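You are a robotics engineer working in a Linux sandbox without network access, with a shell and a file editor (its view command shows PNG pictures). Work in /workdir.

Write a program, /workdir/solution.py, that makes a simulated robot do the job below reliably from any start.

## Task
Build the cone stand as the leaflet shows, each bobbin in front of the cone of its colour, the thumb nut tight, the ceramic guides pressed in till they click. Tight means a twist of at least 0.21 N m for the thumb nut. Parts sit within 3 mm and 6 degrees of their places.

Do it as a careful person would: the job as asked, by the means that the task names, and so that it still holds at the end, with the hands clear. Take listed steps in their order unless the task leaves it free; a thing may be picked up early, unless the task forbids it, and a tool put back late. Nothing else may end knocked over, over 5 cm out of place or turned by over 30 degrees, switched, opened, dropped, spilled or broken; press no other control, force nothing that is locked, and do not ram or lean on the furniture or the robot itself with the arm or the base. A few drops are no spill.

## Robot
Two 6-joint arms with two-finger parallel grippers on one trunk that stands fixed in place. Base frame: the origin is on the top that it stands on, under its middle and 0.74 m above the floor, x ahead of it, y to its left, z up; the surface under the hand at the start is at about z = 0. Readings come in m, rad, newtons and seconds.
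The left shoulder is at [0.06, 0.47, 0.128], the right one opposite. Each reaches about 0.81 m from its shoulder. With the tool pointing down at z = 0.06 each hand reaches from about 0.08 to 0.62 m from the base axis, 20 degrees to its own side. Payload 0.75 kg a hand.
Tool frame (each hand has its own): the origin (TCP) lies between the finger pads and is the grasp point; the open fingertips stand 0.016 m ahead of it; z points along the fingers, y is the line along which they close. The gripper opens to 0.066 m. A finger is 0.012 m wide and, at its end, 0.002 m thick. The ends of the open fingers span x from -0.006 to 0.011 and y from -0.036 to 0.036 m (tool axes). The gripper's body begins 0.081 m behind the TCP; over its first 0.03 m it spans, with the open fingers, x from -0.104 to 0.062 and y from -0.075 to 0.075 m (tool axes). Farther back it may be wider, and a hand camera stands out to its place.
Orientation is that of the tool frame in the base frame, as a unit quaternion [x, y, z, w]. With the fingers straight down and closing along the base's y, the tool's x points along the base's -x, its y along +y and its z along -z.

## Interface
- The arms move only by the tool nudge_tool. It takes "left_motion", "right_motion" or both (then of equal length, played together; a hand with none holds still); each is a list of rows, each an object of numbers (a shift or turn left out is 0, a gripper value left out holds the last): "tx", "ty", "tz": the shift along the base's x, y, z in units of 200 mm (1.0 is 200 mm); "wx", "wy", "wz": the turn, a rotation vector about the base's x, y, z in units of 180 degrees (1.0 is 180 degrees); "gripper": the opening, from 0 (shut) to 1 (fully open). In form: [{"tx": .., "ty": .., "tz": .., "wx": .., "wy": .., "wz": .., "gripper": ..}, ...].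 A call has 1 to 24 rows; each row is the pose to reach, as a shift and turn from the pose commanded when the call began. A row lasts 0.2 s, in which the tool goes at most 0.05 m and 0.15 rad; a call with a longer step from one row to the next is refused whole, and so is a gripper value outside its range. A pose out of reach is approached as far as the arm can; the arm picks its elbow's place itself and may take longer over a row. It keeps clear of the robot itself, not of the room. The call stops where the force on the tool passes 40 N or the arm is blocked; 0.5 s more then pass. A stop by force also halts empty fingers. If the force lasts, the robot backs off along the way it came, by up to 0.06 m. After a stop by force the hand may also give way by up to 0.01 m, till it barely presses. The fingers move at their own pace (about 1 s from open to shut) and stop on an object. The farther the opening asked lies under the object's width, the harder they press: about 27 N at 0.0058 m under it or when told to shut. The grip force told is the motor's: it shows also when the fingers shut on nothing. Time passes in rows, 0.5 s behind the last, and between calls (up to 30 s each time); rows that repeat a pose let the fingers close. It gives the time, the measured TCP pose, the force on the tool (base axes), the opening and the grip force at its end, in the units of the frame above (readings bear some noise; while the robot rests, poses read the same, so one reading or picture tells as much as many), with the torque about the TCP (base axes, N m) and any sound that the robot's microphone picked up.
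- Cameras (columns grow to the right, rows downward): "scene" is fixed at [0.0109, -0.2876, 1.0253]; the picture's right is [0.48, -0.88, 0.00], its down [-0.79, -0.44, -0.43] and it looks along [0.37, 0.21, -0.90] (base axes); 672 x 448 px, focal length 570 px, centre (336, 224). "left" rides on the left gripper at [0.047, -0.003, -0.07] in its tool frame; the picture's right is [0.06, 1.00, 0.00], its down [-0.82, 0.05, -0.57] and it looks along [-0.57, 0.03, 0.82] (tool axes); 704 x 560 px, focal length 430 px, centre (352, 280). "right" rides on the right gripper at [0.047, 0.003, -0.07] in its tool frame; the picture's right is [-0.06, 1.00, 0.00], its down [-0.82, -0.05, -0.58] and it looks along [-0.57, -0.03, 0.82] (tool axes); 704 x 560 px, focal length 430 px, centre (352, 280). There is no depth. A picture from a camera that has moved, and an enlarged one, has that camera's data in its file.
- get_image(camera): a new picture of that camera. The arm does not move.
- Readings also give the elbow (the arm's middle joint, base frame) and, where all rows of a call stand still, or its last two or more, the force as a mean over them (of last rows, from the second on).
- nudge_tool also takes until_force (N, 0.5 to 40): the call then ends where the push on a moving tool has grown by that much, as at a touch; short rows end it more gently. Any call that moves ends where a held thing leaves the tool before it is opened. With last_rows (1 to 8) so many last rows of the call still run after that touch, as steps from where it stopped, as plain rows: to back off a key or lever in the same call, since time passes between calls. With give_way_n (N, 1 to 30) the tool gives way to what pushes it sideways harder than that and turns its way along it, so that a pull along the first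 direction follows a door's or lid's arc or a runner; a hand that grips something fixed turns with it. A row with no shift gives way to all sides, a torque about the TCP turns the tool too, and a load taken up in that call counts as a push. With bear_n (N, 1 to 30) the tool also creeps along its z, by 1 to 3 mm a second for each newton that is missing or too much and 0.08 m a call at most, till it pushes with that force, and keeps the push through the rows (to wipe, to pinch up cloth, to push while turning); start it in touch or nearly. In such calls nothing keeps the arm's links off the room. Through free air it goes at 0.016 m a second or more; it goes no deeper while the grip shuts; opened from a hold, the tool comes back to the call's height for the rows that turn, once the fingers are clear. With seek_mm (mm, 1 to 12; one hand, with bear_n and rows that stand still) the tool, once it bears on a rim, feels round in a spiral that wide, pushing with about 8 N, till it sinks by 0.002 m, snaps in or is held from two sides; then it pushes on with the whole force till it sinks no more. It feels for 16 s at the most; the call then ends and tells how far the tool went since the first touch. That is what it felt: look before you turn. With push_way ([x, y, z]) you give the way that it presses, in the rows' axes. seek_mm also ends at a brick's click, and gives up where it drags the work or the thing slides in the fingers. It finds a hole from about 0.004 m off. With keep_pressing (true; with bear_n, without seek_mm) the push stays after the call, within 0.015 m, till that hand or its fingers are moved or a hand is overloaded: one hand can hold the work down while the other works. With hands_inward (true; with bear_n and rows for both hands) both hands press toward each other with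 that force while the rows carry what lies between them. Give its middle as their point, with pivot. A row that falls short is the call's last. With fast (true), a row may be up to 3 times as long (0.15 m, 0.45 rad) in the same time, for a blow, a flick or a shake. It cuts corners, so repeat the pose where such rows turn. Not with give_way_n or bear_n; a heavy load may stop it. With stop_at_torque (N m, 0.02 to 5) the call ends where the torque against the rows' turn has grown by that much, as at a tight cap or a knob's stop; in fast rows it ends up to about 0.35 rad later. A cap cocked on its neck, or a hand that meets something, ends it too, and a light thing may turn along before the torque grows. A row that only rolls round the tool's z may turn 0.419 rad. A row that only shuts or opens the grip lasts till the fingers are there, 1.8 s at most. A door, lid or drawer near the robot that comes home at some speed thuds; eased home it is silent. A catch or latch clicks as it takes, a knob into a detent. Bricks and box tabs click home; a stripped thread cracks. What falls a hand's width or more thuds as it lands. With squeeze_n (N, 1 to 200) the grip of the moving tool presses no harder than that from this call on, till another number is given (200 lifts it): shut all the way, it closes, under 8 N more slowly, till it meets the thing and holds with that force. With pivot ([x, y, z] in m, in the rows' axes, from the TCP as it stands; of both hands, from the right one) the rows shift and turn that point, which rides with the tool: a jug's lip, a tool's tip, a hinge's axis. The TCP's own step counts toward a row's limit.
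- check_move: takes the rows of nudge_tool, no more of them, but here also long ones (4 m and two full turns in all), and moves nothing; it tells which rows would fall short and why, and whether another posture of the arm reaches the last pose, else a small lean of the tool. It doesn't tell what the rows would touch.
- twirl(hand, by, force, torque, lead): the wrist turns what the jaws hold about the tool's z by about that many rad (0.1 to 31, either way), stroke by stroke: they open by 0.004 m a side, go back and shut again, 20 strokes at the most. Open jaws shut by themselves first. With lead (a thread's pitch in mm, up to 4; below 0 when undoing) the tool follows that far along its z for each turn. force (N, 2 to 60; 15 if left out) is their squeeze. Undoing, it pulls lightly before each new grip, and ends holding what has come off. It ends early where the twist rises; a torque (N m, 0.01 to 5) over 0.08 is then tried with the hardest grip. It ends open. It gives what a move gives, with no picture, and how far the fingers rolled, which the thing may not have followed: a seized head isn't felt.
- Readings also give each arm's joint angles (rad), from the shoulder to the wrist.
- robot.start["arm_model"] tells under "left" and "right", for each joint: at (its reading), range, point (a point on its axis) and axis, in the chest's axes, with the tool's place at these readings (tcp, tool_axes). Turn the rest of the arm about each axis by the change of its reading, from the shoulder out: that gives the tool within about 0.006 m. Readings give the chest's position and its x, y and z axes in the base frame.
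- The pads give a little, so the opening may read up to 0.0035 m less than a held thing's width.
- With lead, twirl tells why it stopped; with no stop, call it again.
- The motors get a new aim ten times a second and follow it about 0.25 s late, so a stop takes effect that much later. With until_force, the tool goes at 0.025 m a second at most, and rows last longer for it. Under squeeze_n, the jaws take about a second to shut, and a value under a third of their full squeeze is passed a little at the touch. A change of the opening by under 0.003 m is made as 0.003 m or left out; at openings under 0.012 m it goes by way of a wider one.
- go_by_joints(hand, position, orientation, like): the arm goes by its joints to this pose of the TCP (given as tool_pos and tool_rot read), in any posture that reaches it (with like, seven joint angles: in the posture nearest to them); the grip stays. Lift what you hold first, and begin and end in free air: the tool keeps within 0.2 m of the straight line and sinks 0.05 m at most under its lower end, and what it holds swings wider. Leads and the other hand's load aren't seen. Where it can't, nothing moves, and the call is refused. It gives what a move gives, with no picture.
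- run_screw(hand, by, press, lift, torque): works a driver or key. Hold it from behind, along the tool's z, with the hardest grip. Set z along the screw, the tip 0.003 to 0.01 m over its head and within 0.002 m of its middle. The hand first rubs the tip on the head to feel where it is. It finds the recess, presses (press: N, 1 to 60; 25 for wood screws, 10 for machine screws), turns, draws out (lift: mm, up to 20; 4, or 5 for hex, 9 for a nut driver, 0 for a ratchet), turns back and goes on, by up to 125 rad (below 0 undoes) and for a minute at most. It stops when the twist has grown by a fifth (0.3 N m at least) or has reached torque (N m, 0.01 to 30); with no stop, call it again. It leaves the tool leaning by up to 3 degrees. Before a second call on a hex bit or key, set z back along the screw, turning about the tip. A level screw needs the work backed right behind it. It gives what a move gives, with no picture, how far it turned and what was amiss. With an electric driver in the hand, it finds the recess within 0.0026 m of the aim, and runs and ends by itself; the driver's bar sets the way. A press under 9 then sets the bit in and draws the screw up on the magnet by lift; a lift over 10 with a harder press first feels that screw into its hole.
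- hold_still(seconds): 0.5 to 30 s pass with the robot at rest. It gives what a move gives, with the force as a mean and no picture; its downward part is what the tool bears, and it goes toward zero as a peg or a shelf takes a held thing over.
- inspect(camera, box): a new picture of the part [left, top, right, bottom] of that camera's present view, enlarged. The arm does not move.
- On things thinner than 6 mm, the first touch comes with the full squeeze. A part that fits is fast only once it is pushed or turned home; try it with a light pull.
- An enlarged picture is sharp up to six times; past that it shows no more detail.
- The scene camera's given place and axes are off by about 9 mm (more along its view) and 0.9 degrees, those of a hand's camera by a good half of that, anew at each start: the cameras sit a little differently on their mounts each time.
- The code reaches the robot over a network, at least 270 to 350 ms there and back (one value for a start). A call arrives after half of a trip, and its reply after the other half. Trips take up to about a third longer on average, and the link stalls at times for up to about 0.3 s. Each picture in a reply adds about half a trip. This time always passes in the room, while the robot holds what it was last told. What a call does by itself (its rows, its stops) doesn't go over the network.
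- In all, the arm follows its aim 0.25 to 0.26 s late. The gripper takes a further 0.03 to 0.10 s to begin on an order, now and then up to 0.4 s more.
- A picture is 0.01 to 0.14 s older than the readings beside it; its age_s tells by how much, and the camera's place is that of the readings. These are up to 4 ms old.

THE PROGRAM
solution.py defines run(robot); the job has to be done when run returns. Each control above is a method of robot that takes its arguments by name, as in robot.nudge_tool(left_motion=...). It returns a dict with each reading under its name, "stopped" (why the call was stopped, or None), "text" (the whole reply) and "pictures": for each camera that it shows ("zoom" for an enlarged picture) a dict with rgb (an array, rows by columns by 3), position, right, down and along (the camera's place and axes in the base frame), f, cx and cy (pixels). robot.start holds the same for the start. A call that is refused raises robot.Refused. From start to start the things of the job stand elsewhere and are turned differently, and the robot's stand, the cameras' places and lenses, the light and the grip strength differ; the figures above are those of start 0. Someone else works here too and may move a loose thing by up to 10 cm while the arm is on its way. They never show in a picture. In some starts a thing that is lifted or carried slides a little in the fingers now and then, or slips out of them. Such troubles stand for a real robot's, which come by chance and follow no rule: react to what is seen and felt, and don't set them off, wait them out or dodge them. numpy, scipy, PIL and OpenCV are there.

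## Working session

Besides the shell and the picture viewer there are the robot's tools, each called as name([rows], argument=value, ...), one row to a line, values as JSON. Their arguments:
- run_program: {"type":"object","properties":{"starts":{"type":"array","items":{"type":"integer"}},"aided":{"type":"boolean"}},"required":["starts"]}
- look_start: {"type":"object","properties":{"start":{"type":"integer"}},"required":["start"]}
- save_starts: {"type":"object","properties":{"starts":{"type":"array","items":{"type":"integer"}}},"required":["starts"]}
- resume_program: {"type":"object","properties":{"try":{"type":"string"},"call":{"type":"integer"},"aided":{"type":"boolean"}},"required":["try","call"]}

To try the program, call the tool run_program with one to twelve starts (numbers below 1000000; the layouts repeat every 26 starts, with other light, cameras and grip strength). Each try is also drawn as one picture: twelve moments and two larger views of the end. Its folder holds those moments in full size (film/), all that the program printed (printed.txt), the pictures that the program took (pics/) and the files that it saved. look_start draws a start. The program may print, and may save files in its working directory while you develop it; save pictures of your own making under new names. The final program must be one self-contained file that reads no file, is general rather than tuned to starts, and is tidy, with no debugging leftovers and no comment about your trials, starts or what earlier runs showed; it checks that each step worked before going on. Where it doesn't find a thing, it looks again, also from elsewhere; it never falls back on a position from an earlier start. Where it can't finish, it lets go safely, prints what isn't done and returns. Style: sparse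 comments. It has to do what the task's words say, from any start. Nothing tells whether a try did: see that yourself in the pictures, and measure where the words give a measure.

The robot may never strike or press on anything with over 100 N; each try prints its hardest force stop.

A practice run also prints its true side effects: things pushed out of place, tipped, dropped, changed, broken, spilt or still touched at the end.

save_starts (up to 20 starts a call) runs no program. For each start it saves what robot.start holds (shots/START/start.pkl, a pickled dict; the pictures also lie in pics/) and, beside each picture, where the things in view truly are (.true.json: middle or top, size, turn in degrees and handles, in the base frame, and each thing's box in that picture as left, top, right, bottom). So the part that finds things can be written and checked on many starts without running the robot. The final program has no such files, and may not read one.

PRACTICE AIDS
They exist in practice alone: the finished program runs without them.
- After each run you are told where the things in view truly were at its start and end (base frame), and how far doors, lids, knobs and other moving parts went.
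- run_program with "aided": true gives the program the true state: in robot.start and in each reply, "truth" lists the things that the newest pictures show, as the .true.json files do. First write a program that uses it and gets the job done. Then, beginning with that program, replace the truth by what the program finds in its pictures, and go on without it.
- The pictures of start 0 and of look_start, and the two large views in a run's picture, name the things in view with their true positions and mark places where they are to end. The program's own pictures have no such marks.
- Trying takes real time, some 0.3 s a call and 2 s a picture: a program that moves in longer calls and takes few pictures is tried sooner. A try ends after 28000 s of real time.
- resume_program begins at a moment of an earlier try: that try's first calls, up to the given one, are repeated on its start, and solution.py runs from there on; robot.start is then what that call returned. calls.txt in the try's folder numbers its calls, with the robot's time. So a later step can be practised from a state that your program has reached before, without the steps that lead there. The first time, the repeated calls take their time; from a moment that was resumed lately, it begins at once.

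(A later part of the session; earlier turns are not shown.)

```bash
cd /workdir && cat src/d_vision.py src/e_arm.py
```

```text
# ---------------------------------------------------------------- pictures

class Body:
    """A shape at a pose, as a picture is compared with it. `spread` maps a fit's unknowns to its shift and turn."""

    def __init__(self, shape, T, spread=None, traced=True):
        self.shape, self.T, self.spread, self.traced = shape, T.copy(), spread, traced
        self.support = self.seen = 0.0


class View:
    BINS = 8

    def __init__(self, picture, camera):
        self.rgb = np.ascontiguousarray(picture['rgb'])
        self.h, self.w = self.rgb.shape[:2]
        self.f, self.c = picture['f'], np.array([picture['cx'], picture['cy']]) - 0.5
        self.camera, self.T = camera, camera.T
        self.blocked = np.zeros((self.h, self.w), bool)
        self.smooth = cv2.GaussianBlur(np.log(self.rgb.astype(np.float32) + 40), (0, 0), 0.8)
        self.gx = cv2.Sobel(self.smooth, cv2.CV_32F, 1, 0, scale=1 / 8)
        self.gy = cv2.Sobel(self.smooth, cv2.CV_32F, 0, 1, scale=1 / 8)
        self.floor = max(0.004, 1.6 * float(np.median(np.sqrt((self.gx[::3, ::3] ** 2 + self.gy[::3, ::3] ** 2).sum(2)))))
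        self.maps = None

    def project(self, P):
        C = (np.asarray(P) - self.T[:3, 3]) @ self.T[:3, :3]
        return self.f * C[..., :2] / np.maximum(C[..., 2:], 1e-4) + self.c

    def rays(self, uv):
        d = (np.asarray(uv, float) - self.c) / self.f
        return np.concatenate([d, np.ones_like(d[..., :1])], -1) @ self.T[:3, :3].T

    def on_level(self, uv, z):
        d = self.rays(uv)
        return self.T[:3, 3] + d * (z - self.T[2, 3]) / np.minimum(d[..., 2:], -1e-3)

    def clear(self, uv, margin=3):
        x, y = np.rint(uv[..., 0]).astype(int), np.rint(uv[..., 1]).astype(int)
        inside = (x >= margin) & (x < self.w - margin) & (y >= margin) & (y < self.h - margin)
        return inside & ~self.blocked[np.clip(y, 0, self.h - 1), np.clip(x, 0, self.w - 1)]

    def distances(self):
        """Per edge direction, the distance in pixels to the nearest edge that runs that way."""
        if self.maps is None:
            xx, xy, yy = (self.gx ** 2).sum(2), (self.gx * self.gy).sum(2), (self.gy ** 2).sum(2)
            phi = 0.5 * np.arctan2(2 * xy, xx - yy)
            size = np.sqrt(0.5 * (xx + yy + np.hypot(2 * xy, xx - yy))) * (300 / self.floor)
            size = np.minimum(size, 30000)
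            edge = cv2.Canny((size * np.cos(phi)).astype(np.int16), (size * np.sin(phi)).astype(np.int16),
                             500, 1000, L2gradient=True) > 0
            ys, xs = np.nonzero(edge & ~self.blocked)
            self.maps = np.empty((self.BINS, self.h, self.w), np.float32)
            for k in range(self.BINS):
                near = np.abs(wrap(phi[ys, xs] - k * np.pi / self.BINS, np.pi)) < 0.9 * np.pi / self.BINS
                empty = np.ones((self.h, self.w), np.uint8)
                empty[ys[near], xs[near]] = 0
                self.maps[k] = np.minimum(cv2.distanceTransform(empty, cv2.DIST_L2, 3), 99)
        return self.maps

    def nearness(self, uv, normal, width):
        """How near each model point lies to an edge of its direction, 0 to 1."""
        k = np.rint(np.arctan2(normal[..., 1], normal[..., 0]) / np.pi * self.BINS).astype(int) % self.BINS
        x, y = np.rint(uv[..., 0]).astype(int), np.rint(uv[..., 1]).astype(int)
        d = self.distances()[k, np.clip(y, 0, self.h - 1), np.clip(x, 0, self.w - 1)]
        return np.where(self.clear(uv, 1), 1 / (1 + (d / width) ** 2), 0.3)

    def edges_across(self, uv, normal, reach):
        """Along each normal: offsets of the edges found there and their strengths, 0 to 1."""
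        d = np.arange(-reach - 1, reach + 1.01, 0.5, dtype=np.float32)
        at = (uv[:, None] + d[None, :, None] * normal[:, None]).astype(np.float32)
        gx, gy = (cv2.remap(g, at, None, cv2.INTER_CUBIC, borderMode=cv2.BORDER_REPLICATE) for g in (self.gx, self.gy))
        nx, ny = normal[:, None, None, 0], normal[:, None, None, 1]
        g = np.sqrt(((gx * nx + gy * ny) ** 2).sum(2))
        side = np.sqrt(((gy * nx - gx * ny) ** 2).sum(2))
        a, b, c = g[:, :-2], g[:, 1:-1], g[:, 2:]
        peak = (b >= a) & (b > c) & (side[:, 1:-1] < 0.6 * b + 0.5 * self.floor)
        offset = d[1:-1] + 0.25 * (a - c) / np.minimum(a - 2 * b + c, -1e-9) * peak
        b = np.maximum(b - 0.6 * self.floor, 0)
        return offset, peak * b / (b + 3 * self.floor)


def camera_pose(picture):
    R = np.column_stack([picture['right'], picture['down'], picture['along']])
    u, _, vt = np.linalg.svd(R)
    return pose(picture['position'], u @ vt)


def first_hit(bodies, eye, D):
    best = np.full(len(D), np.inf)
    length2 = (D * D).sum(1)
    for b in bodies:
        c = apply(b.T, b.shape.centre) - eye
        close = np.flatnonzero(c @ c - (D @ c) ** 2 / length2 < b.shape.radius ** 2)
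        if len(close):
            best[close] = np.minimum(best[close], b.shape.hit(apply(inv(b.T), eye), D[close] @ b.T[:3, :3]))
    return best


def trace(view, bodies, step=6, whole=False):
    """The edge points of the bodies that face the camera: place, tangent, weight and owner."""
    eye = view.T[:3, 3]
    found = [np.zeros((0, 8))]
    for i, b in enumerate(bodies):
        if b.traced:
            e = b.shape.edges(apply(inv(b.T), eye), step / view.f)
            P = apply(b.T, e[:, :3])
            keep = (view.clear(view.project(P)) | whole) & ((P - eye) @ view.T[:3, 2] > 0.02)
            found.append(np.c_[P, e[:, 3:6] @ b.T[:3, :3].T, e[:, 6], np.full(len(e), i)][keep])
    e = np.vstack(found)
    D = e[:, :3] - eye
    depth = np.linalg.norm(D, axis=1)
    across = np.cross(D, e[:, 3:6]) / depth[:, None]
    shown = np.linalg.norm(across, axis=1) > 0.25
    across = unit(across) * (depth * 0.7 / view.f)[:, None]
    limit = 1 - (1.5 * MM + 2 * depth / view.f) / depth
    both = first_hit(bodies, eye, np.vstack([D + across, D - across])).reshape(2, -1)
    e = e[shown & (both.max(0) > limit)]
    return e[:, :3], e[:, 3:6], e[:, 6], e[:, 7].astype(int)


class Fit:
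    """Moves the camera and the bodies, within their spreads, till the model's edges lie on the picture's."""

    def __init__(self, view, bodies, spread):
        self.view, self.bodies, self.spread = view, bodies, spread
        self.start = view.T.copy(), [b.T.copy() for b in bodies]
        self.z = np.zeros(spread.shape[1])
        self.score, self.cov = 0.0, np.eye(len(self.z))

    def put(self, z):
        self.z = z
        self.view.T = shifted(self.start[0], self.spread @ z)
        for b, T in zip(self.bodies, self.start[1]):
            if b.spread is not None:
                b.T = shifted(T, b.spread @ z)

    def sample(self, step):
        self.P, self.tangent, self.weight, self.owner = trace(self.view, self.bodies, step)
        self.local = np.zeros_like(self.P)
        for i in np.unique(self.owner):
            self.local[self.owner == i] = apply(inv(self.bodies[i].T), self.P[self.owner == i])

    def linearise(self):
        """Picture places, normals and the motion of each point with each unknown."""
        view, P = self.view, self.P
        for i in np.unique(self.owner):
            P[self.owner == i] = apply(self.bodies[i].T, self.local[self.owner == i])
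        R, eye = view.T[:3, :3], view.T[:3, 3]
        C = (P - eye) @ R
        lens = (R.T[None, :2] - C[:, :2, None] / C[:, 2, None, None] * R[:, 2]) * (view.f / C[:, 2])[:, None, None]
        t = unit(np.einsum('nij,nj->ni', lens, self.tangent))

        def motion(rows, origin):
            return np.concatenate([lens[rows], np.cross((P[rows] - origin)[:, None], lens[rows])], 2)

        J = -motion(slice(None), eye) @ self.spread
        for i in np.unique(self.owner):
            b, rows = self.bodies[i], self.owner == i
            if b.spread is not None:
                J[rows] += motion(rows, b.T[:3, 3]) @ b.spread
        return view.project(P), np.c_[-t[:, 1], t[:, 0]], J

    def search(self, seed, count=400, rounds=7):
        """A coarse search by chance over the whole spread. Returns a few different good guesses."""
        self.sample(9)
        if len(self.P) < 8:
            return [self.z]
        uv, normal, J = self.linearise()
        rng = np.random.default_rng(seed)
        pick = rng.permutation(len(uv))[:220]
        uv, normal, J, w = uv[pick], normal[pick], J[pick], self.weight[pick] / self.weight[pick].sum()
        gain, axes = np.linalg.eigh(np.einsum('nik,nil->kl', J, J) / len(uv))
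        gain = np.sqrt(np.maximum(gain, 1e-9))
        Z = rng.normal(size=(3 * count, len(self.z))) * 1.2 * (gain > 1.5) @ axes.T
        Z[0] = 0
        first = np.clip(0.4 * gain.max(), 2.0, 14)
        for width in np.geomspace(first, 1.5, rounds):
            moved = uv + (Z @ J.reshape(-1, len(self.z)).T).reshape(len(Z), -1, 2)
            score = self.view.nearness(moved, normal, width) @ w - 0.002 * ((Z + self.z) ** 2).sum(1)
            best = Z[np.argsort(-score)[:count // 10]]
            jitter = np.minimum(0.8 * width / gain, 0.7) * rng.normal(size=(count, len(self.z))) @ axes.T
            Z = np.vstack([best, best[(rng.random(count) ** 2 * len(best)).astype(int)] + jitter])
        guesses = []
        for z in best:
            if len(guesses) < 3 and all(norm((z - other) @ axes * gain) > 3 for other in guesses):
                guesses.append(z)
        return [self.z + z for z in guesses]

    def refine(self, widths=(3, 2, 1.4, 1, 0.8, 0.7)):
        for n, width in enumerate(widths):
            if n % 3 == 0:
                self.sample(6)
            if len(self.P) < 6:
                self.score = 0.0
                for b in self.bodies:
                    b.support, b.seen = 0.0, 0
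                return self
            uv, normal, J = self.linearise()
            A = np.einsum('ni,nik->nk', normal, J)
            offset, strength = self.view.edges_across(uv, normal, np.ceil(2.5 * width + 1))
            dz, rows = np.zeros_like(self.z), np.arange(len(uv))
            for _ in range(3):
                like = strength ** 2 / (1 + ((offset - (A @ dz)[:, None]) / (1.3 * width)) ** 2) ** 2
                k = like.argmax(1)
                w = self.weight * like[rows, k] / 1.0 ** 2
                H = (A.T * w) @ A + np.eye(len(dz))
                dz = np.linalg.solve(H, A.T @ (w * offset[rows, k]) - self.z)
            self.put(self.z + dz)
        self.miss = offset[rows, k] - A @ dz
        self.uv, self.normal = uv + J @ dz, normal
        self.match = (strength > 0.2).astype(float) * np.exp(-0.5 * ((offset - (A @ dz)[:, None]) / 1.0) ** 2)
        self.match = self.match.max(1)
        self.cov = np.linalg.inv(H)
        for i, b in enumerate(self.bodies):
            rows = self.owner == i
            b.seen = float(self.weight[rows].sum())
            b.support = float(self.match[rows] @ self.weight[rows] / (b.seen + 2))
        self.score = float(self.match @ self.weight / (self.weight.sum() + 2))
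        return self

    def solve(self, tries=1, enough=0.8):
        results = []
        for seed in range(tries):
            if seed % 2:
                self.put(np.random.default_rng(seed).normal(size=len(self.z)))
            for z in self.search(seed):
                self.put(z)
                self.refine((3, 2, 1.2))
                results.append((self.score - 0.002 * self.z @ self.z, self.z))
            self.put(max(results, key=lambda r: r[0])[1])
            if self.refine((1.5, 1, 0.7)).score > enough:
                break
        return self


def tone(rgb):
    v = np.log(np.maximum(rgb, 0) + 10)
    return np.stack([v.mean(-1), v[..., 0] - v[..., 1], v[..., 2] - v[..., 1]], -1)


def likeness(tones, wanted):
    tolerance = np.array([0.45, 0.11, 0.13]) + 0.15 * np.abs(wanted) * (0, 1, 1)
    return np.exp(-0.5 * (((tones - wanted) / tolerance) ** 2).sum(-1))


def surface_tones(view, bodies, body, count=10):
    """The tones of a grid of pixels that show this body."""
    corners = view.project(apply(body.T, body.shape.skin))
    low, high = np.clip(corners.min(0), 0, (view.w, view.h)), np.clip(corners.max(0), 0, (view.w, view.h))
    uv = np.stack(np.meshgrid(*np.linspace(low, high, count + 2)[1:-1].T), -1).reshape(-1, 2)
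    uv = uv[view.clear(uv)]
    D, eye = view.rays(uv), view.T[:3, 3]
    own = first_hit([body], eye, D)
    uv = np.rint(uv[np.isfinite(own) & (own <= first_hit(bodies, eye, D))]).astype(int)
    return tone(np.exp(view.smooth[uv[:, 1], uv[:, 0]]) - 40)


def scan(view, shape, poses, tile, width, painted):
    """Slides the shape about each pose by up to half a tile. Returns the poses at which edges and colour fit, best first."""
    def paint(uv):
        x, y = np.rint(np.clip(uv, 0, (view.w - 1, view.h - 1))).astype(int).T
        return painted[y, x].T

    inside = shape.skin[np.random.default_rng(0).permutation(len(shape.skin))[:24]] * 0.75 + 0.25 * shape.centre
    results = []
    for T in poses:
        depth = norm(apply(T, shape.centre) - view.T[:3, 3])
        line = spaced(-tile / 2, tile / 2, 1.2 * width * depth / view.f)
        shifts = np.stack(np.meshgrid(line, line, 0.0), -1).reshape(-1, 1, 3)
        uv = view.project(apply(T, inside) + shifts)
        clear = view.clear(uv, 1)
        colour = np.where(clear, paint(uv), 0.3).mean(1) * (clear.mean(1) > 0.25)
        shifts, colour = shifts[colour > 0.33], colour[colour > 0.33]
        if not len(colour):
            continue
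        P, tangent, weight, _ = trace(view, [Body(shape, T)], max(6, 0.12 * shape.radius * view.f / depth), whole=True)
        if len(P) < 8:
            continue
        normal = unit(view.project(P + MM * tangent) - view.project(P))[:, ::-1] * (-1, 1)
        uv = view.project(P + shifts)
        contrast = np.abs(paint(uv + 1.3 * width * normal) - paint(uv - 1.3 * width * normal))
        edges = view.nearness(uv, normal, width) + np.where(view.clear(uv, 1), contrast, 0.1)
        score = edges @ weight / weight.sum() + 0.4 * colour
        results.append((score.max(), pose(shifts[score.argmax(), 0]) @ T))
    return sorted(results, key=lambda r: -r[0])
# ---------------------------------------------------------------- arms

class Trouble(Exception):
    """A step did not go as planned."""


class Lag:
    """Learns by how much each joint trails its aim: an offset of the command, each joint's sag and its friction."""

    OFFSET = np.repeat([5 * MM, 0.012], 3) ** 2
    SAG = (np.array([2, 10, 5, 3, 4, 2]) * 1e-3) ** 2
    FRICTION = (np.array([1, 5, 2, 1, 1, 1]) * 1e-3) ** 2

    def __init__(self):
        self.x = np.r_[np.zeros(12), np.array([2.5, 17, 7, 2, 4, 3]) * 1e-3]
        self.P = np.diag(np.r_[self.OFFSET, self.SAG, self.FRICTION])

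    @staticmethod
    def terms(T, J, way):
        inverse = np.linalg.inv(J)
        return np.hstack([inverse[:, :3], inverse[:, 3:] @ T[:3, :3], np.eye(6), np.diag(way)])

    def lead(self, T, J, way):
        return self.terms(T, J, way) @ self.x

    def wander(self, share):
        self.P += share * np.diag(np.r_[np.zeros(6), self.SAG, 0.5 * self.FRICTION])

    def restart(self):
        """After a stop the robot's command is the measured pose."""
        self.x[:6] = self.P[:6] = self.P[:, :6] = 0
        self.P[:6, :6] = 0.3 * np.diag(self.OFFSET)
        self.wander(0.5)

    def learn(self, T, J, way, trailed, stuck):
        H, scatter = self.terms(T, J, way), np.linalg.inv(J) * np.repeat([0.7 * MM, 0.005], 3)
        noise = scatter @ scatter.T + np.diag((0.3 * self.x[12:] * stuck) ** 2)
        gain = self.P @ H.T @ np.linalg.inv(H @ self.P @ H.T + noise)
        self.x += gain @ np.clip(trailed - H @ self.x, -0.03, 0.03)
        self.x[12:] = np.clip(self.x[12:], 1e-3, 0.03)
        self.P -= gain @ H @ self.P


class Arm(Frame):
    """One arm. Its error as a frame is that of its joint readings; `hand` takes up what these don't explain."""

    JOINTS = [0, 1, 3, 4, 5, 6]
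    FULL = 0.066
    SLACK = doubt(0.8, 0.15)

    def __init__(self, robot, belief, name):
        self.robot, self.name = robot, name
        model, chest = robot.start['arm_model'][name], np.array(robot.start['chest position'])
        self.limits = np.array(model['range'])[self.JOINTS]
        self.points = np.array(model['point'])[self.JOINTS] + chest
        self.axes = unit(np.array(model['axis'])[self.JOINTS])
        self.home = pose(model['tcp'] + chest, Rotation.from_matrix(np.transpose(model['tool_axes'])).as_matrix())
        self.q = self.q_home = np.array(model['at'])[self.JOINTS]
        self.shoulder = self.points[1]
        self.offset, self.lag = np.zeros(6), Lag()
        J = self.jacobian(self.q)[:3]
        super().__init__(belief, None, np.eye(4), np.linalg.inv(np.eye(6) / (3 * DEG) ** 2 + J.T @ J / (5 * MM) ** 2))
        self.mount = inv(self.home) @ camera_pose(robot.start['pictures'][name])
        self.hand = Frame(belief, self, np.eye(4), self.SLACK)
        self.camera = Frame(belief, self.hand, self.mount, doubt(6, 0.5))
        self.fingers = Thing(belief, 'fingers')
        self.fingers.put(self.hand.T, doubt(0.3, 0.2), self.hand)
        self.load = None
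        self.read(robot.start)
        self.command = self.fk(self.q)

    @property
    def T(self):
        return self.fk(self.q + self.offset)

    @property
    def tool(self):
        return self.hand.T

    def motion(self, point):
        M = np.zeros((6, len(self.belief.P)))
        M[:, self.slot] = self.jacobian(self.q + self.offset, point)
        return M

    def correct(self, step):
        self.offset = self.offset + step

    def chain(self, q):
        T, origins, axes = np.eye(4), [], []
        for p, a, turn in zip(self.points, self.axes, q - self.q_home):
            origins.append(T[:3, :3] @ p + T[:3, 3])
            axes.append(T[:3, :3] @ a)
            R = rot(a * turn)
            T = T @ pose(p - R @ p, R)
        return T @ self.home, np.array(origins), np.array(axes)

    def fk(self, q):
        return self.chain(q)[0]

    def tool_at(self, q):
        return self.fk(q + self.offset) @ self.hand.local

    def jacobian(self, q, point=None):
        T, origins, axes = self.chain(q)
        return np.vstack([np.cross(axes, (T[:3, 3] if point is None else point) - origins).T, axes.T])

    def ik(self, T, q):
        for _ in range(25):
            now, origins, axes = self.chain(q)
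            e = gap(T, now)
            if norm(e) < 1e-5:
                return q
            J = np.vstack([np.cross(axes, now[:3, 3] - origins).T, axes.T])
            step = np.linalg.solve(J.T @ J + 1e-5 * np.eye(6), J.T @ e)
            q = q + step * min(1, 0.5 / norm(step))
        return None

    def stretch(self, T):
        """How far the wrist stands from the shoulder."""
        return norm(T[:3, 3] - 0.2 * T[:3, 2] - self.shoulder)

    def bearing(self, point):
        return float(np.arctan2(point[1] - self.shoulder[1], point[0] - self.shoulder[0]))

    def joints_for(self, T, seed=None):
        """The readings at which the tool truly stands at T, or None where it can't."""
        if self.stretch(T) > 0.592:
            return None
        if seed is None:
            seed = np.array([0, 0.2, 1.2, 0, 1.7, 0])
            seed[0] = self.q_home[0] + self.axes[0, 2] * (self.bearing(T[:3, 3] - 0.2 * T[:3, 2]) - self.bearing(self.home[:3, 3]))
            now, _, axes = self.chain(seed)
            seed[5] = rotvec(turn_onto(T[:3, 2], now[:3, 2]) @ T[:3, :3] @ now[:3, :3].T) @ axes[5]
        q = self.ik(T @ inv(self.hand.local), seed + self.offset)
        if q is None:
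            return None
        q = q - self.offset
        low, high = self.limits[:, 0] + 0.05, self.limits[:, 1] - 0.05
        low[2], low[4] = 0.4, 0.25
        return q if (q > low).all() and (q < high).all() else None

    def line(self, goal, q=None, step=0.03, turn=0.1):
        """Joint readings along a straight line to the goal, or None where it leaves the arm's reach."""
        q = self.q if q is None else q
        start, path = self.tool_at(q), []
        d = gap(goal, start)
        n = int(max(1, np.ceil(norm(d[:3]) / step), np.ceil(norm(d[3:]) / turn)))
        for i in range(1, n + 1):
            q = self.joints_for(shifted(start, d * i / n), q)
            if q is None:
                return None
            path.append(q)
        return path

    def stand_at(self, q):
        kept = np.exp(-norm(q - self.q) / 0.8 - 0.003)
        self.hand.local = shifted(np.eye(4), gap(self.hand.local, np.eye(4)) * kept)
        self.hand.fade(kept, (1 - kept ** 2) * self.SLACK)
        self.q = q

    def read(self, reply):
        key = self.name + '_'
        T = pose(reply[key + 'tool_pos'], Rotation.from_quat(reply[key + 'tool_rot']).as_matrix())
        coarse = np.array(reply[key + 'joint angles'])[self.JOINTS]
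        weight = np.r_[np.full(3, 1 / 0.1e-3), np.full(3, 1 / 0.7e-3)]
        J = self.jacobian(coarse) * weight[:, None]
        self.stand_at(coarse + np.linalg.solve(J.T @ J + np.eye(6) / 1e-3 ** 2, J.T @ (gap(T, self.fk(coarse)) * weight)))
        self.opening = reply[key + 'opening']
        self.force = np.array(reply.get(key + 'mean force', reply[key + 'ft_force']))
        self.reply = reply

    def view(self, picture):
        q = self.ik(camera_pose(picture) @ inv(self.mount), self.q)
        self.stand_at(self.q if q is None else q)
        self.fingers.shape = finger_shape(self.opening)
        return View(picture, self.camera)

    def hide_fingers(self, view):
        mask = np.zeros((view.h, view.w), np.uint8)
        for side in (-1, 1):
            uv = view.project(apply(self.fingers.T, finger_points(FINGER_OUTLINE, self.opening, side) * MM))
            cv2.fillPoly(mask, [np.rint(uv).astype(np.int32)], 1)
            cv2.polylines(mask, [np.rint(uv).astype(np.int32)], True, 1, int(3 + view.f / 70))
        view.blocked = mask > 0
        return view

    def send(self, aims, grip=None, **options):
        """Plays joint aims as rows. Returns why it stopped, or None."""
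        poses, last = [], self.command
        for q in aims:
            T = self.fk(q)
            d = gap(T, last)
            n = int(max(1, np.ceil(norm(d[:3]) / 0.049), np.ceil(norm(d[3:]) / 0.147)))
            poses += [shifted(last, d * i / n) for i in range(1, n + 1)]
            last = T
        while poses:
            rows = []
            for T in poses[:24]:
                d = gap(T, self.command)
                if rows and norm(d[3:]) > 1.5:
                    break
                rows.append(dict(zip(('tx', 'ty', 'tz', 'wx', 'wy', 'wz'), map(float, np.r_[d[:3] / 0.2, d[3:] / np.pi]))))
                if grip is not None:
                    rows[-1]['gripper'] = float(np.clip(grip / self.FULL, 0, 1))
            reply = self.robot.nudge_tool(**{self.name + '_motion': rows}, **options)
            self.command, poses = poses[len(rows) - 1], poses[len(rows):]
            self.read(reply)
            if reply['stopped']:
                self.command = self.fk(self.q)
                self.lag.restart()
                return reply['stopped']
        return None

    def grip(self, opening, **options):
        rows = [{'gripper': float(np.clip(opening / self.FULL, 0, 1))}] * 2
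        self.read(self.robot.nudge_tool(**{self.name + '_motion': rows}, **options))

    def led(self, q, way):
        return q + self.lag.lead(self.fk(q), self.jacobian(q), way)

    def follow(self, path, grip=None, learn=True, **options):
        """Follows joint readings, leading each joint by its lag. Learns from the move unless it is one in touch."""
        aims, way, before = [], np.zeros(6), self.q
        for q0, q in zip([before] + path, path):
            way = np.where(np.abs(q - q0) > 2e-4, np.clip((q - q0) / 1.5e-3, -1, 1), way)
            aims.append(self.led(q, way))
        stopped = self.send(aims + [aims[-1], self.led(path[-1], 0.5 * way)], grip, **options)
        self.lag.wander(0.015 + 0.3 * min(norm((self.q - before)[:5]), 1.5))
        if learn and not stopped:
            stuck = np.abs(self.q - before) < 1e-3
            self.lag.learn(self.fk(self.q), self.jacobian(self.q), way, aims[-1] - self.q, stuck)
        return stopped

    def go(self, goal, step=0.03, **options):
        path = self.line(goal, step=step, turn=3.3 * step)
        if path is None:
            raise Trouble(f'the {self.name} arm cannot reach {np.round(goal[:3, 3], 3)}')
        return self.follow(path, **options)

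    def settle(self, goal, across=0.8 * MM, tries=4):
        for _ in range(tries):
            d = gap(goal, self.tool)
            if norm(d[:2]) < across and abs(d[2]) < 1.5 * across and norm(d[3:]) < 0.8 * DEG:
                break
            self.go(goal, 0.015)
```

```bash
cd /workdir && cat src/f_eyes.py src/g_hands.py src/h_find.py
```

```text
# ---------------------------------------------------------------- looking

class Eyes:
    """Keeps the belief in step with what the hand cameras show."""

    def __init__(self, robot):
        self.robot, self.belief = robot, Belief()
        self.left, self.right = self.arms = [Arm(robot, self.belief, name) for name in ('left', 'right')]
        self.things = []
        self.wood = {arm.camera: WOOD for arm in self.arms}
        self.base = self.add('base')
        self.trays = {arm: self.add(arm.name + ' tray') for arm in self.arms}

    def add(self, kind):
        self.things.append(Thing(self.belief, kind))
        return self.things[-1]

    def known(self):
        return [t for t in self.things if t.known]

    def picture(self, arm, box=None):
        if box is None:
            return self.robot.get_image(camera=arm.name)['pictures'][arm.name]
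        return self.robot.inspect(camera=arm.name, box=[int(v) for v in box])['pictures']['zoom']

    def look(self, arm, box=None):
        return arm.hide_fingers(arm.view(self.picture(arm, box)))

    def zoom(self, view, point, size):
        """An enlarged picture of what lies round a point of this view."""
        arm = next(arm for arm in self.arms if arm.camera is view.camera)
        view.T = view.camera.T
        half = np.clip(size * view.f / norm(point - view.T[:3, 3]) / view.h, 0.09, 0.5) * np.array([view.w, view.h])
        middle = np.clip(view.project(point), half, (view.w, view.h) - half)
        return self.look(arm, np.r_[middle - half, middle + half])

    def compare(self, view, things, absent=()):
        """A fit of these things to the view; other known things only hide them."""
        L, G = self.belief.factor(np.vstack([f.motion(f.T[:3, 3]) for f in [view.camera, *things]]))
        bodies = [Body(t.shape, t.T, L[6 * i + 6:6 * i + 12]) for i, t in enumerate(things)]
        bodies += [Body(t.shape, t.T, traced=False) for t in self.known() if t not in things and t not in absent]
        view.T = view.camera.T
        fit = Fit(view, bodies, L[:6])
        fit.gain = G
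        return fit

    def accept(self, fit):
        self.belief.update(fit.gain, fit.z, fit.cov)
        fit.view.T = fit.view.camera.T

    def find_fingers(self, arm, picture):
        fit = self.compare(arm.view(picture), [arm.fingers]).solve(14, 0.85)
        if fit.score > 0.75:
            self.accept(fit)
        return fit.score > 0.75

    def colour_of(self, fit, thing, body):
        """The likeliest of the thing's colours and how well it is met."""
        tones = surface_tones(fit.view, fit.bodies, body) - self.wood[fit.view.camera]
        if len(tones) < 5:
            return thing.colour, 0.5
        met = {name: float(np.quantile(likeness(tones, np.array(wanted)), 0.7)) for name, wanted in COLOURS[thing.kind].items()}
        name = max(met, key=met.get)
        return name, met[name]

    def in_view(self, view, thing):
        P = apply(thing.T, thing.shape.skin[::3])
        return (view.clear(view.project(P)) & ((P - view.T[:3, 3]) @ view.T[:3, 2] > 0.02)).mean()

    def track(self, view, things=None):
        """Fits known things to the view. Returns those that it shows and those that are not where they were."""
        view.T = view.camera.T
        things = [t for t in (self.known() if things is None else things) if self.in_view(view, t) > 0.02]
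        missing = []
        while things:
            fit = self.compare(view, things, missing).solve(2, 0.6)
            poor = [t for t, b in zip(things, fit.bodies) if b.seen > 8 and not self.convincing(fit, t, b, 0.4)]
            if not poor:
                self.accept(fit)
                self.note_wood(fit, things)
                return [t for t, b in zip(things, fit.bodies) if b.seen > 8], missing
            missing += poor
            things = [t for t in things if t not in poor]
        view.T = view.camera.T
        return [], missing

    def convincing(self, fit, thing, body, least):
        colour, met = self.colour_of(fit, thing, body)
        thing.support = body.support + 0.3 * min(met - 0.5, 0)
        if thing.support > least + 0.1 and thing.colour is None:
            thing.colour = colour
        return thing.support > least and thing.colour in (None, colour)

    def note_wood(self, fit, things):
        for thing, body in zip(things, fit.bodies):
            if thing in self.trays.values():
                tones = surface_tones(fit.view, fit.bodies, body, 14)
                if len(tones) > 30:
                    self.wood[fit.view.camera] = np.median(tones, 0)

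    def level_at(self, x, y):
        for thing, top in [(self.base, PLATE_TOP)] + [(tray, TRAY_TOP) for tray in self.trays.values()]:
            if thing.known and (np.abs(apply(inv(thing.T), (x, y, 0))[:2]) < thing.shape.high[:2]).all():
                return thing.T[2, 3] + top * MM
        return 0.0

    def guesses(self, view, thing, centre, radius):
        """Likely resting poses of the thing round a centre, with their scores."""
        shape = thing.shape
        pixel = norm(view.T[:3, 3] - np.r_[centre[:2], 0]) / view.f
        width = 8 if thing.large else 1.6 + 0.03 * shape.radius / pixel
        tile = 0.12 if thing.large else min(0.04, 30 * width * pixel)
        tones = tone(np.exp(view.smooth) - 40) - self.wood[view.camera]
        painted = np.max([likeness(tones, np.array(wanted)) for name, wanted in COLOURS[thing.kind].items()
                          if thing.colour in (None, name)], 0)
        line, poses = spaced(-radius, radius, tile), []
        turn = np.clip(1.5 * width * pixel / shape.radius, 6 * DEG, 20 * DEG)
        for x, y in [centre[:2] + (a, b) for a in line for b in line if np.hypot(a, b) < radius + tile / 2]:
            for tilt in TILTS.get(thing.kind, (0,)):
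                span = HEADINGS.get(thing.kind, 180 if tilt else 0) * DEG
                level = 0.0 if thing.large else self.level_at(x, y)
                poses += [resting(shape, heading, tilt * DEG, x, y, level) for heading in spaced(-span, span, turn)]
        found = []
        for score, T in scan(view, shape, poses, tile, width, painted):
            if len(found) == 4 or score < max([0.6] + [0.75 * s for s, _ in found]):
                break
            middle = apply(T, shape.centre)
            same = any(norm(middle - apply(F, shape.centre)) < 0.3 * shape.radius and norm(gap(T, F)[3:]) < 0.6 for _, F in found)
            if not same and (thing.large or self.room_for(thing, T) > -3 * MM):
                found.append((score, T))
        if thing is self.base:
            found += [(score, T @ flat_pose(0, 0, 0, np.pi)) for score, T in found]
        return found

    def room_for(self, thing, T):
        P = apply(T, thing.shape.centre + 0.8 * (thing.shape.skin - thing.shape.centre))
        return min([t.shape.distance(apply(inv(t.T), P)).min() for t in self.known() if t is not thing and not t.large], default=1.0)

    def suppose(self, view, thing, T, cov):
        """Puts a thing where a picture suggests it, so that it shares the camera's error in the plane."""
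        thing.put(T, cov)
        thing.tie(view.camera.motion(T[:3, 3]) * np.array([1, 1, 0, 0, 0, 1])[:, None])

    def hunt(self, view, thing, centre, radius):
        """Looks for a thing whose place is not known."""
        thing.known = False
        view.T = view.camera.T
        others = [t for t in self.known() if t.large and self.in_view(view, t) > 0.1]
        tried = []
        for score, T in self.guesses(view, thing, np.asarray(centre), radius):
            middle = T[:3, :3] @ thing.shape.centre
            if thing.large:
                priors = [doubt((15, 15, 0), (0, 0, 5), middle)]
            else:
                spin = 8 if thing.kind in HEADINGS or T[2, 2] < 0.9 else 0
                priors = [doubt((4, 4, 1.5), (0.5, 0.5, spin), middle), doubt(4, (12, 12, spin), middle)]
            for n, prior in enumerate(priors):
                self.suppose(view, thing, T, prior)
                fit = self.compare(view, [thing] + others).solve(2 if thing.large else 1, 0.7)
                self.convincing(fit, thing, fit.bodies[0], 1.0)
                merit = thing.support - 0.12 * n - 1.5 / (fit.bodies[0].seen + 1)
                tried.append((merit + 0.3 * score, merit, T, prior, fit))
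        thing.known, self.tried = False, tried
        if tried:
            _, merit, T, prior, fit = max(tried, key=lambda r: r[0])
            if merit > 0.5:
                self.suppose(view, thing, T, prior)
                self.accept(fit)
                thing.colour = self.colour_of(fit, thing, fit.bodies[0])[0]
        view.T = view.camera.T
        return thing.known
# ---------------------------------------------------------------- moving about

def raised(T, height):
    return pose(EZ * height) @ T


class Hands(Eyes):
    """Finds free ways for the hands and what they hold."""

    def __init__(self, robot):
        super().__init__(robot)
        self.pole = unit(np.array(robot.start['pictures']['scene']['position']) - 0.08 * EZ)
        self.back = 0.5

    def room(self, P, margin=0.0, ignore=(), most=0.03):
        """How far points are from the table, the camera's pole, the leaflet and the known things."""
        margin = margin + np.zeros(len(P))
        up = P - 0.08 * EZ
        pole = np.linalg.norm(up - np.maximum(up @ self.pole, 0)[:, None] * self.pole, axis=1) - 0.03
        foot = np.hypot(np.hypot(P[:, 0], P[:, 1]), np.maximum(P[:, 2] - 0.08, 0)) - 0.05
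        leaflet = (self.back - P[:, 0]) * np.cos(27 * DEG) + P[:, 2] * np.sin(27 * DEG)
        least = min(most, (np.min([pole, foot, leaflet] + ([] if 'table' in ignore else [P[:, 2]]), 0) - margin).min())
        for thing in self.known():
            if thing not in ignore:
                T, shape = thing.T, thing.shape
                local = (P - T[:3, 3]) @ T[:3, :3]
                near = np.maximum(shape.low - local, local - shape.high).max(1) - margin < least
                if near.any():
                    least = min(least, (shape.distance(local[near]) - margin[near]).min())
        return least

    def hand_room(self, arm, T, opening, ignore=(), q=None):
        P, margin = hand_points(opening)
        P = apply(T, P)
        if q is not None:
            joints = arm.chain(q)[1]
            P = np.vstack([P, np.linspace(joints[2], T[:3, 3] - 0.2 * T[:3, 2], 10)])
            margin = np.r_[margin, np.full(10, 0.045)]
        return self.room(P, margin, (*ignore, arm.load))

    def way_room(self, arm, q, opening):
        T = arm.tool_at(q)
        room = self.hand_room(arm, T, opening, q=q)
        if arm.load:
            room = min(room, self.room(apply(T @ arm.load.local, arm.load.shape.skin), ignore=[arm.load]))
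        return room

    def lifted(self, arm, q, level):
        """A way straight up to a level, drawn in towards the shoulder where the arm is too short."""
        T = arm.tool_at(q)
        if level <= T[2, 3]:
            return [q]
        inwards = unit((arm.shoulder - T[:3, 3]) * (1, 1, 0))
        for pull in (0, 0.015, 0.03, 0.06, 0.1):
            path = arm.line(pose(inwards * pull + EZ * (level - T[2, 3])) @ T, q)
            if path:
                return [q] + path
        return None

    def route(self, arm, goal, opening, wanted=0.016):
        """Up, across and down again, as low as leaves room."""
        ends = [self.way_room(arm, q, opening) for q in (arm.q, goal)]
        best, lowest = (-1.0, None), min(arm.tool[2, 3], arm.tool_at(goal)[2, 3])
        for level in np.arange(lowest, 0.37, 0.025):
            up, down = self.lifted(arm, arm.q, level), self.lifted(arm, goal, level)
            if not up or not down:
                continue
            d = gap(arm.tool_at(down[-1]), arm.tool_at(up[-1]))
            n = int(max(1, np.ceil(norm(d[:3]) / 0.03), np.ceil(np.abs(down[-1] - up[-1]).max() / 0.11)))
            across = list(np.linspace(up[-1], down[-1], n + 1)[1:])
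            spare = 1.0
            for i, q in enumerate(across):
                allowed = [wanted] + [ends[0] + 0.004 * (i + 1)] * (len(up) == 1) + [ends[1] + 0.004 * (n - i - 1)] * (len(down) == 1)
                spare = min(spare, self.way_room(arm, q, opening) - min(allowed))
                if spare < best[0]:
                    break
            else:
                for leg, end in ((up, ends[0]), (down, ends[1])):
                    spare = min([spare] + [self.way_room(arm, q, opening) - min(end - MM, wanted / 2) for q in leg[1:]])
                if spare > best[0]:
                    best = spare, up[1:] + up[1:][-1:] + across + down[::-1][:-1] + down[:len(down) > 1]
                if spare > -0.1 * MM:
                    break
        if best[0] < -wanted / 2:
            raise Trouble(f'no free way for the {arm.name} hand')
        return best[1]

    def travel(self, arm, goal, opening=None):
        q = arm.joints_for(goal)
        if q is None:
            raise Trouble(f'the {arm.name} arm cannot reach {np.round(goal[:3, 3], 3)}')
        stopped = arm.follow(self.route(arm, q, max(arm.opening, opening or 0)), opening)
        if stopped:
            raise Trouble(f'the {arm.name} hand was stopped on its way: {stopped}')

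    def viewpoints(self, arm, target, distance):
        """Free poses from which the camera has the target well before it, the handiest first."""
        poses = []
        for turn in np.array([0, -30, 30, -60, 60, -90, 90]) * DEG:
            for tilt in np.array([0, 15, 30]) * DEG:
                R = hand_axes(0.6 * arm.bearing(target) + turn, tilt)
                eye = target - R @ (-np.sin(20 * DEG), 0, np.cos(20 * DEG)) * distance
                T = pose(eye - R @ arm.camera.local[:3, 3], R)
                if 0.27 < arm.stretch(T) < 0.575:
                    poses.append((abs(turn) + 2 * tilt, T))
        for _, T in sorted(poses, key=lambda p: p[0]):
            q = arm.joints_for(T)
            if q is not None and self.way_room(arm, q, arm.FULL) > 0.02:
                yield T
# ---------------------------------------------------------------- finding things

class Finder(Hands):
    """Moves the cameras till things are found."""

    SURVEY_LEVEL = 0.26

    def rise(self, arm):
        arm.follow(self.lifted(arm, arm.q, self.SURVEY_LEVEL) or [arm.q], arm.FULL)

    def park(self, arm):
        place = arm.shoulder * (1, 0.9, 0) + (0.17, 0, self.SURVEY_LEVEL)
        self.travel(arm, pose(place, hand_axes(0.0)), arm.FULL)

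    def view_of(self, arm, target, distance, nth=0):
        """Takes the camera to the nth handiest place before a target and refreshes all that it shows."""
        for n, T in enumerate(self.viewpoints(arm, np.asarray(target, float), distance)):
            if n >= nth:
                try:
                    self.travel(arm, T, arm.FULL)
                except Trouble:
                    continue
                return self.refresh(arm)
        return None

    def refresh(self, arm):
        """Looks, and follows up loose things that have been moved."""
        view = self.look(arm)
        view.shown, missing = self.track(view)
        for thing in missing:
            if not thing.fitted and not thing.rides_on(arm) and self.in_view(view, thing) > 0.6:
                self.look_round(view, thing)
        return view

    def look_round(self, view, thing):
        """Hunts in this view round the place where the thing last was."""
        centre = thing.middle
        for radius in (0.12,) if thing.large else (0.04, 0.13):
            if self.hunt(view, thing, centre, radius):
                view.shown.append(thing)
                return True
        return False

    def search(self, arm, thing, centre, radius):
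        """Looks at a region from one place after another."""
        ring = [(np.cos(a), np.sin(a)) for a in np.array([90, 270, 180, 0, 135, 225]) * DEG]
        places = [((0, 0), 0), ((0, 0), 3)] + [(way, 0) for way in ring] + [((0, 0), 6)]
        for way, nth in places:
            target = np.r_[np.array(centre[:2]) + 0.7 * radius * np.array(way), 0]
            view = self.view_of(arm, target, 0.37 if thing.large else 0.28, nth)
            if view and (thing.known or self.hunt(view, thing, (target + np.r_[centre[:2], 0]) / 2, radius)):
                return view
        raise Trouble(f'the {thing.kind} is nowhere to be seen')

    def survey(self):
        for arm in self.arms:
            self.rise(arm)
            if not self.find_fingers(arm, self.picture(arm)):
                self.park(arm)
                if not self.find_fingers(arm, self.picture(arm)):
                    raise Trouble(f'the {arm.name} camera does not show its fingers')
        self.park(self.left)
        self.search(self.right, self.base, (0.35, -0.1), 0.18)
        for arm, centre in ((self.right, (0.37, -0.37)), (self.left, (0.35, 0.2))):
            self.survey_tray(arm, centre)
            self.view_of(arm, (self.base.middle + 2 * self.trays[arm].middle) / 3 * (1, 1, 0), 0.3, 1)
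            self.park(arm)

    def survey_tray(self, arm, centre):
        tray = self.trays[arm]
        self.search(arm, tray, centre, 0.15)
        parts = []
        for kind, x, y, z, turn in TRAYS[tray.kind]:
            part = self.add(kind)
            part.arm, part.home = arm, flat_pose(x * MM, y * MM, z * MM, turn * DEG)
            part.put(tray.T @ part.home, doubt((1.5, 1.5, 0.5), (0.3, 0.3, 2 * (kind in HEADINGS))), tray)
            parts.append(part)
        self.mark_leaflet()
        shown = self.view_of(arm, tray.at(20), 0.35).shown
        for part in parts:
            if part not in shown:
                shown += self.locate(arm, part).shown
        self.mark_leaflet()

    def mark_leaflet(self):
        """The leaflet stands behind all else."""
        self.back = max(apply(t.T, t.shape.skin)[:, 0].max() for t in self.known()) + 0.01

    def locate(self, arm, thing):
        """Gets a fresh view of a thing, wherever it now is."""
        for nth in (0, 2):
            view = self.view_of(arm, thing.middle, 0.33 if thing.large else 0.22, nth)
            if view and (thing in view.shown or self.look_round(view, thing)):
                return view
        thing.known = False
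        return self.search(arm, thing, thing.middle, 0.16)
```

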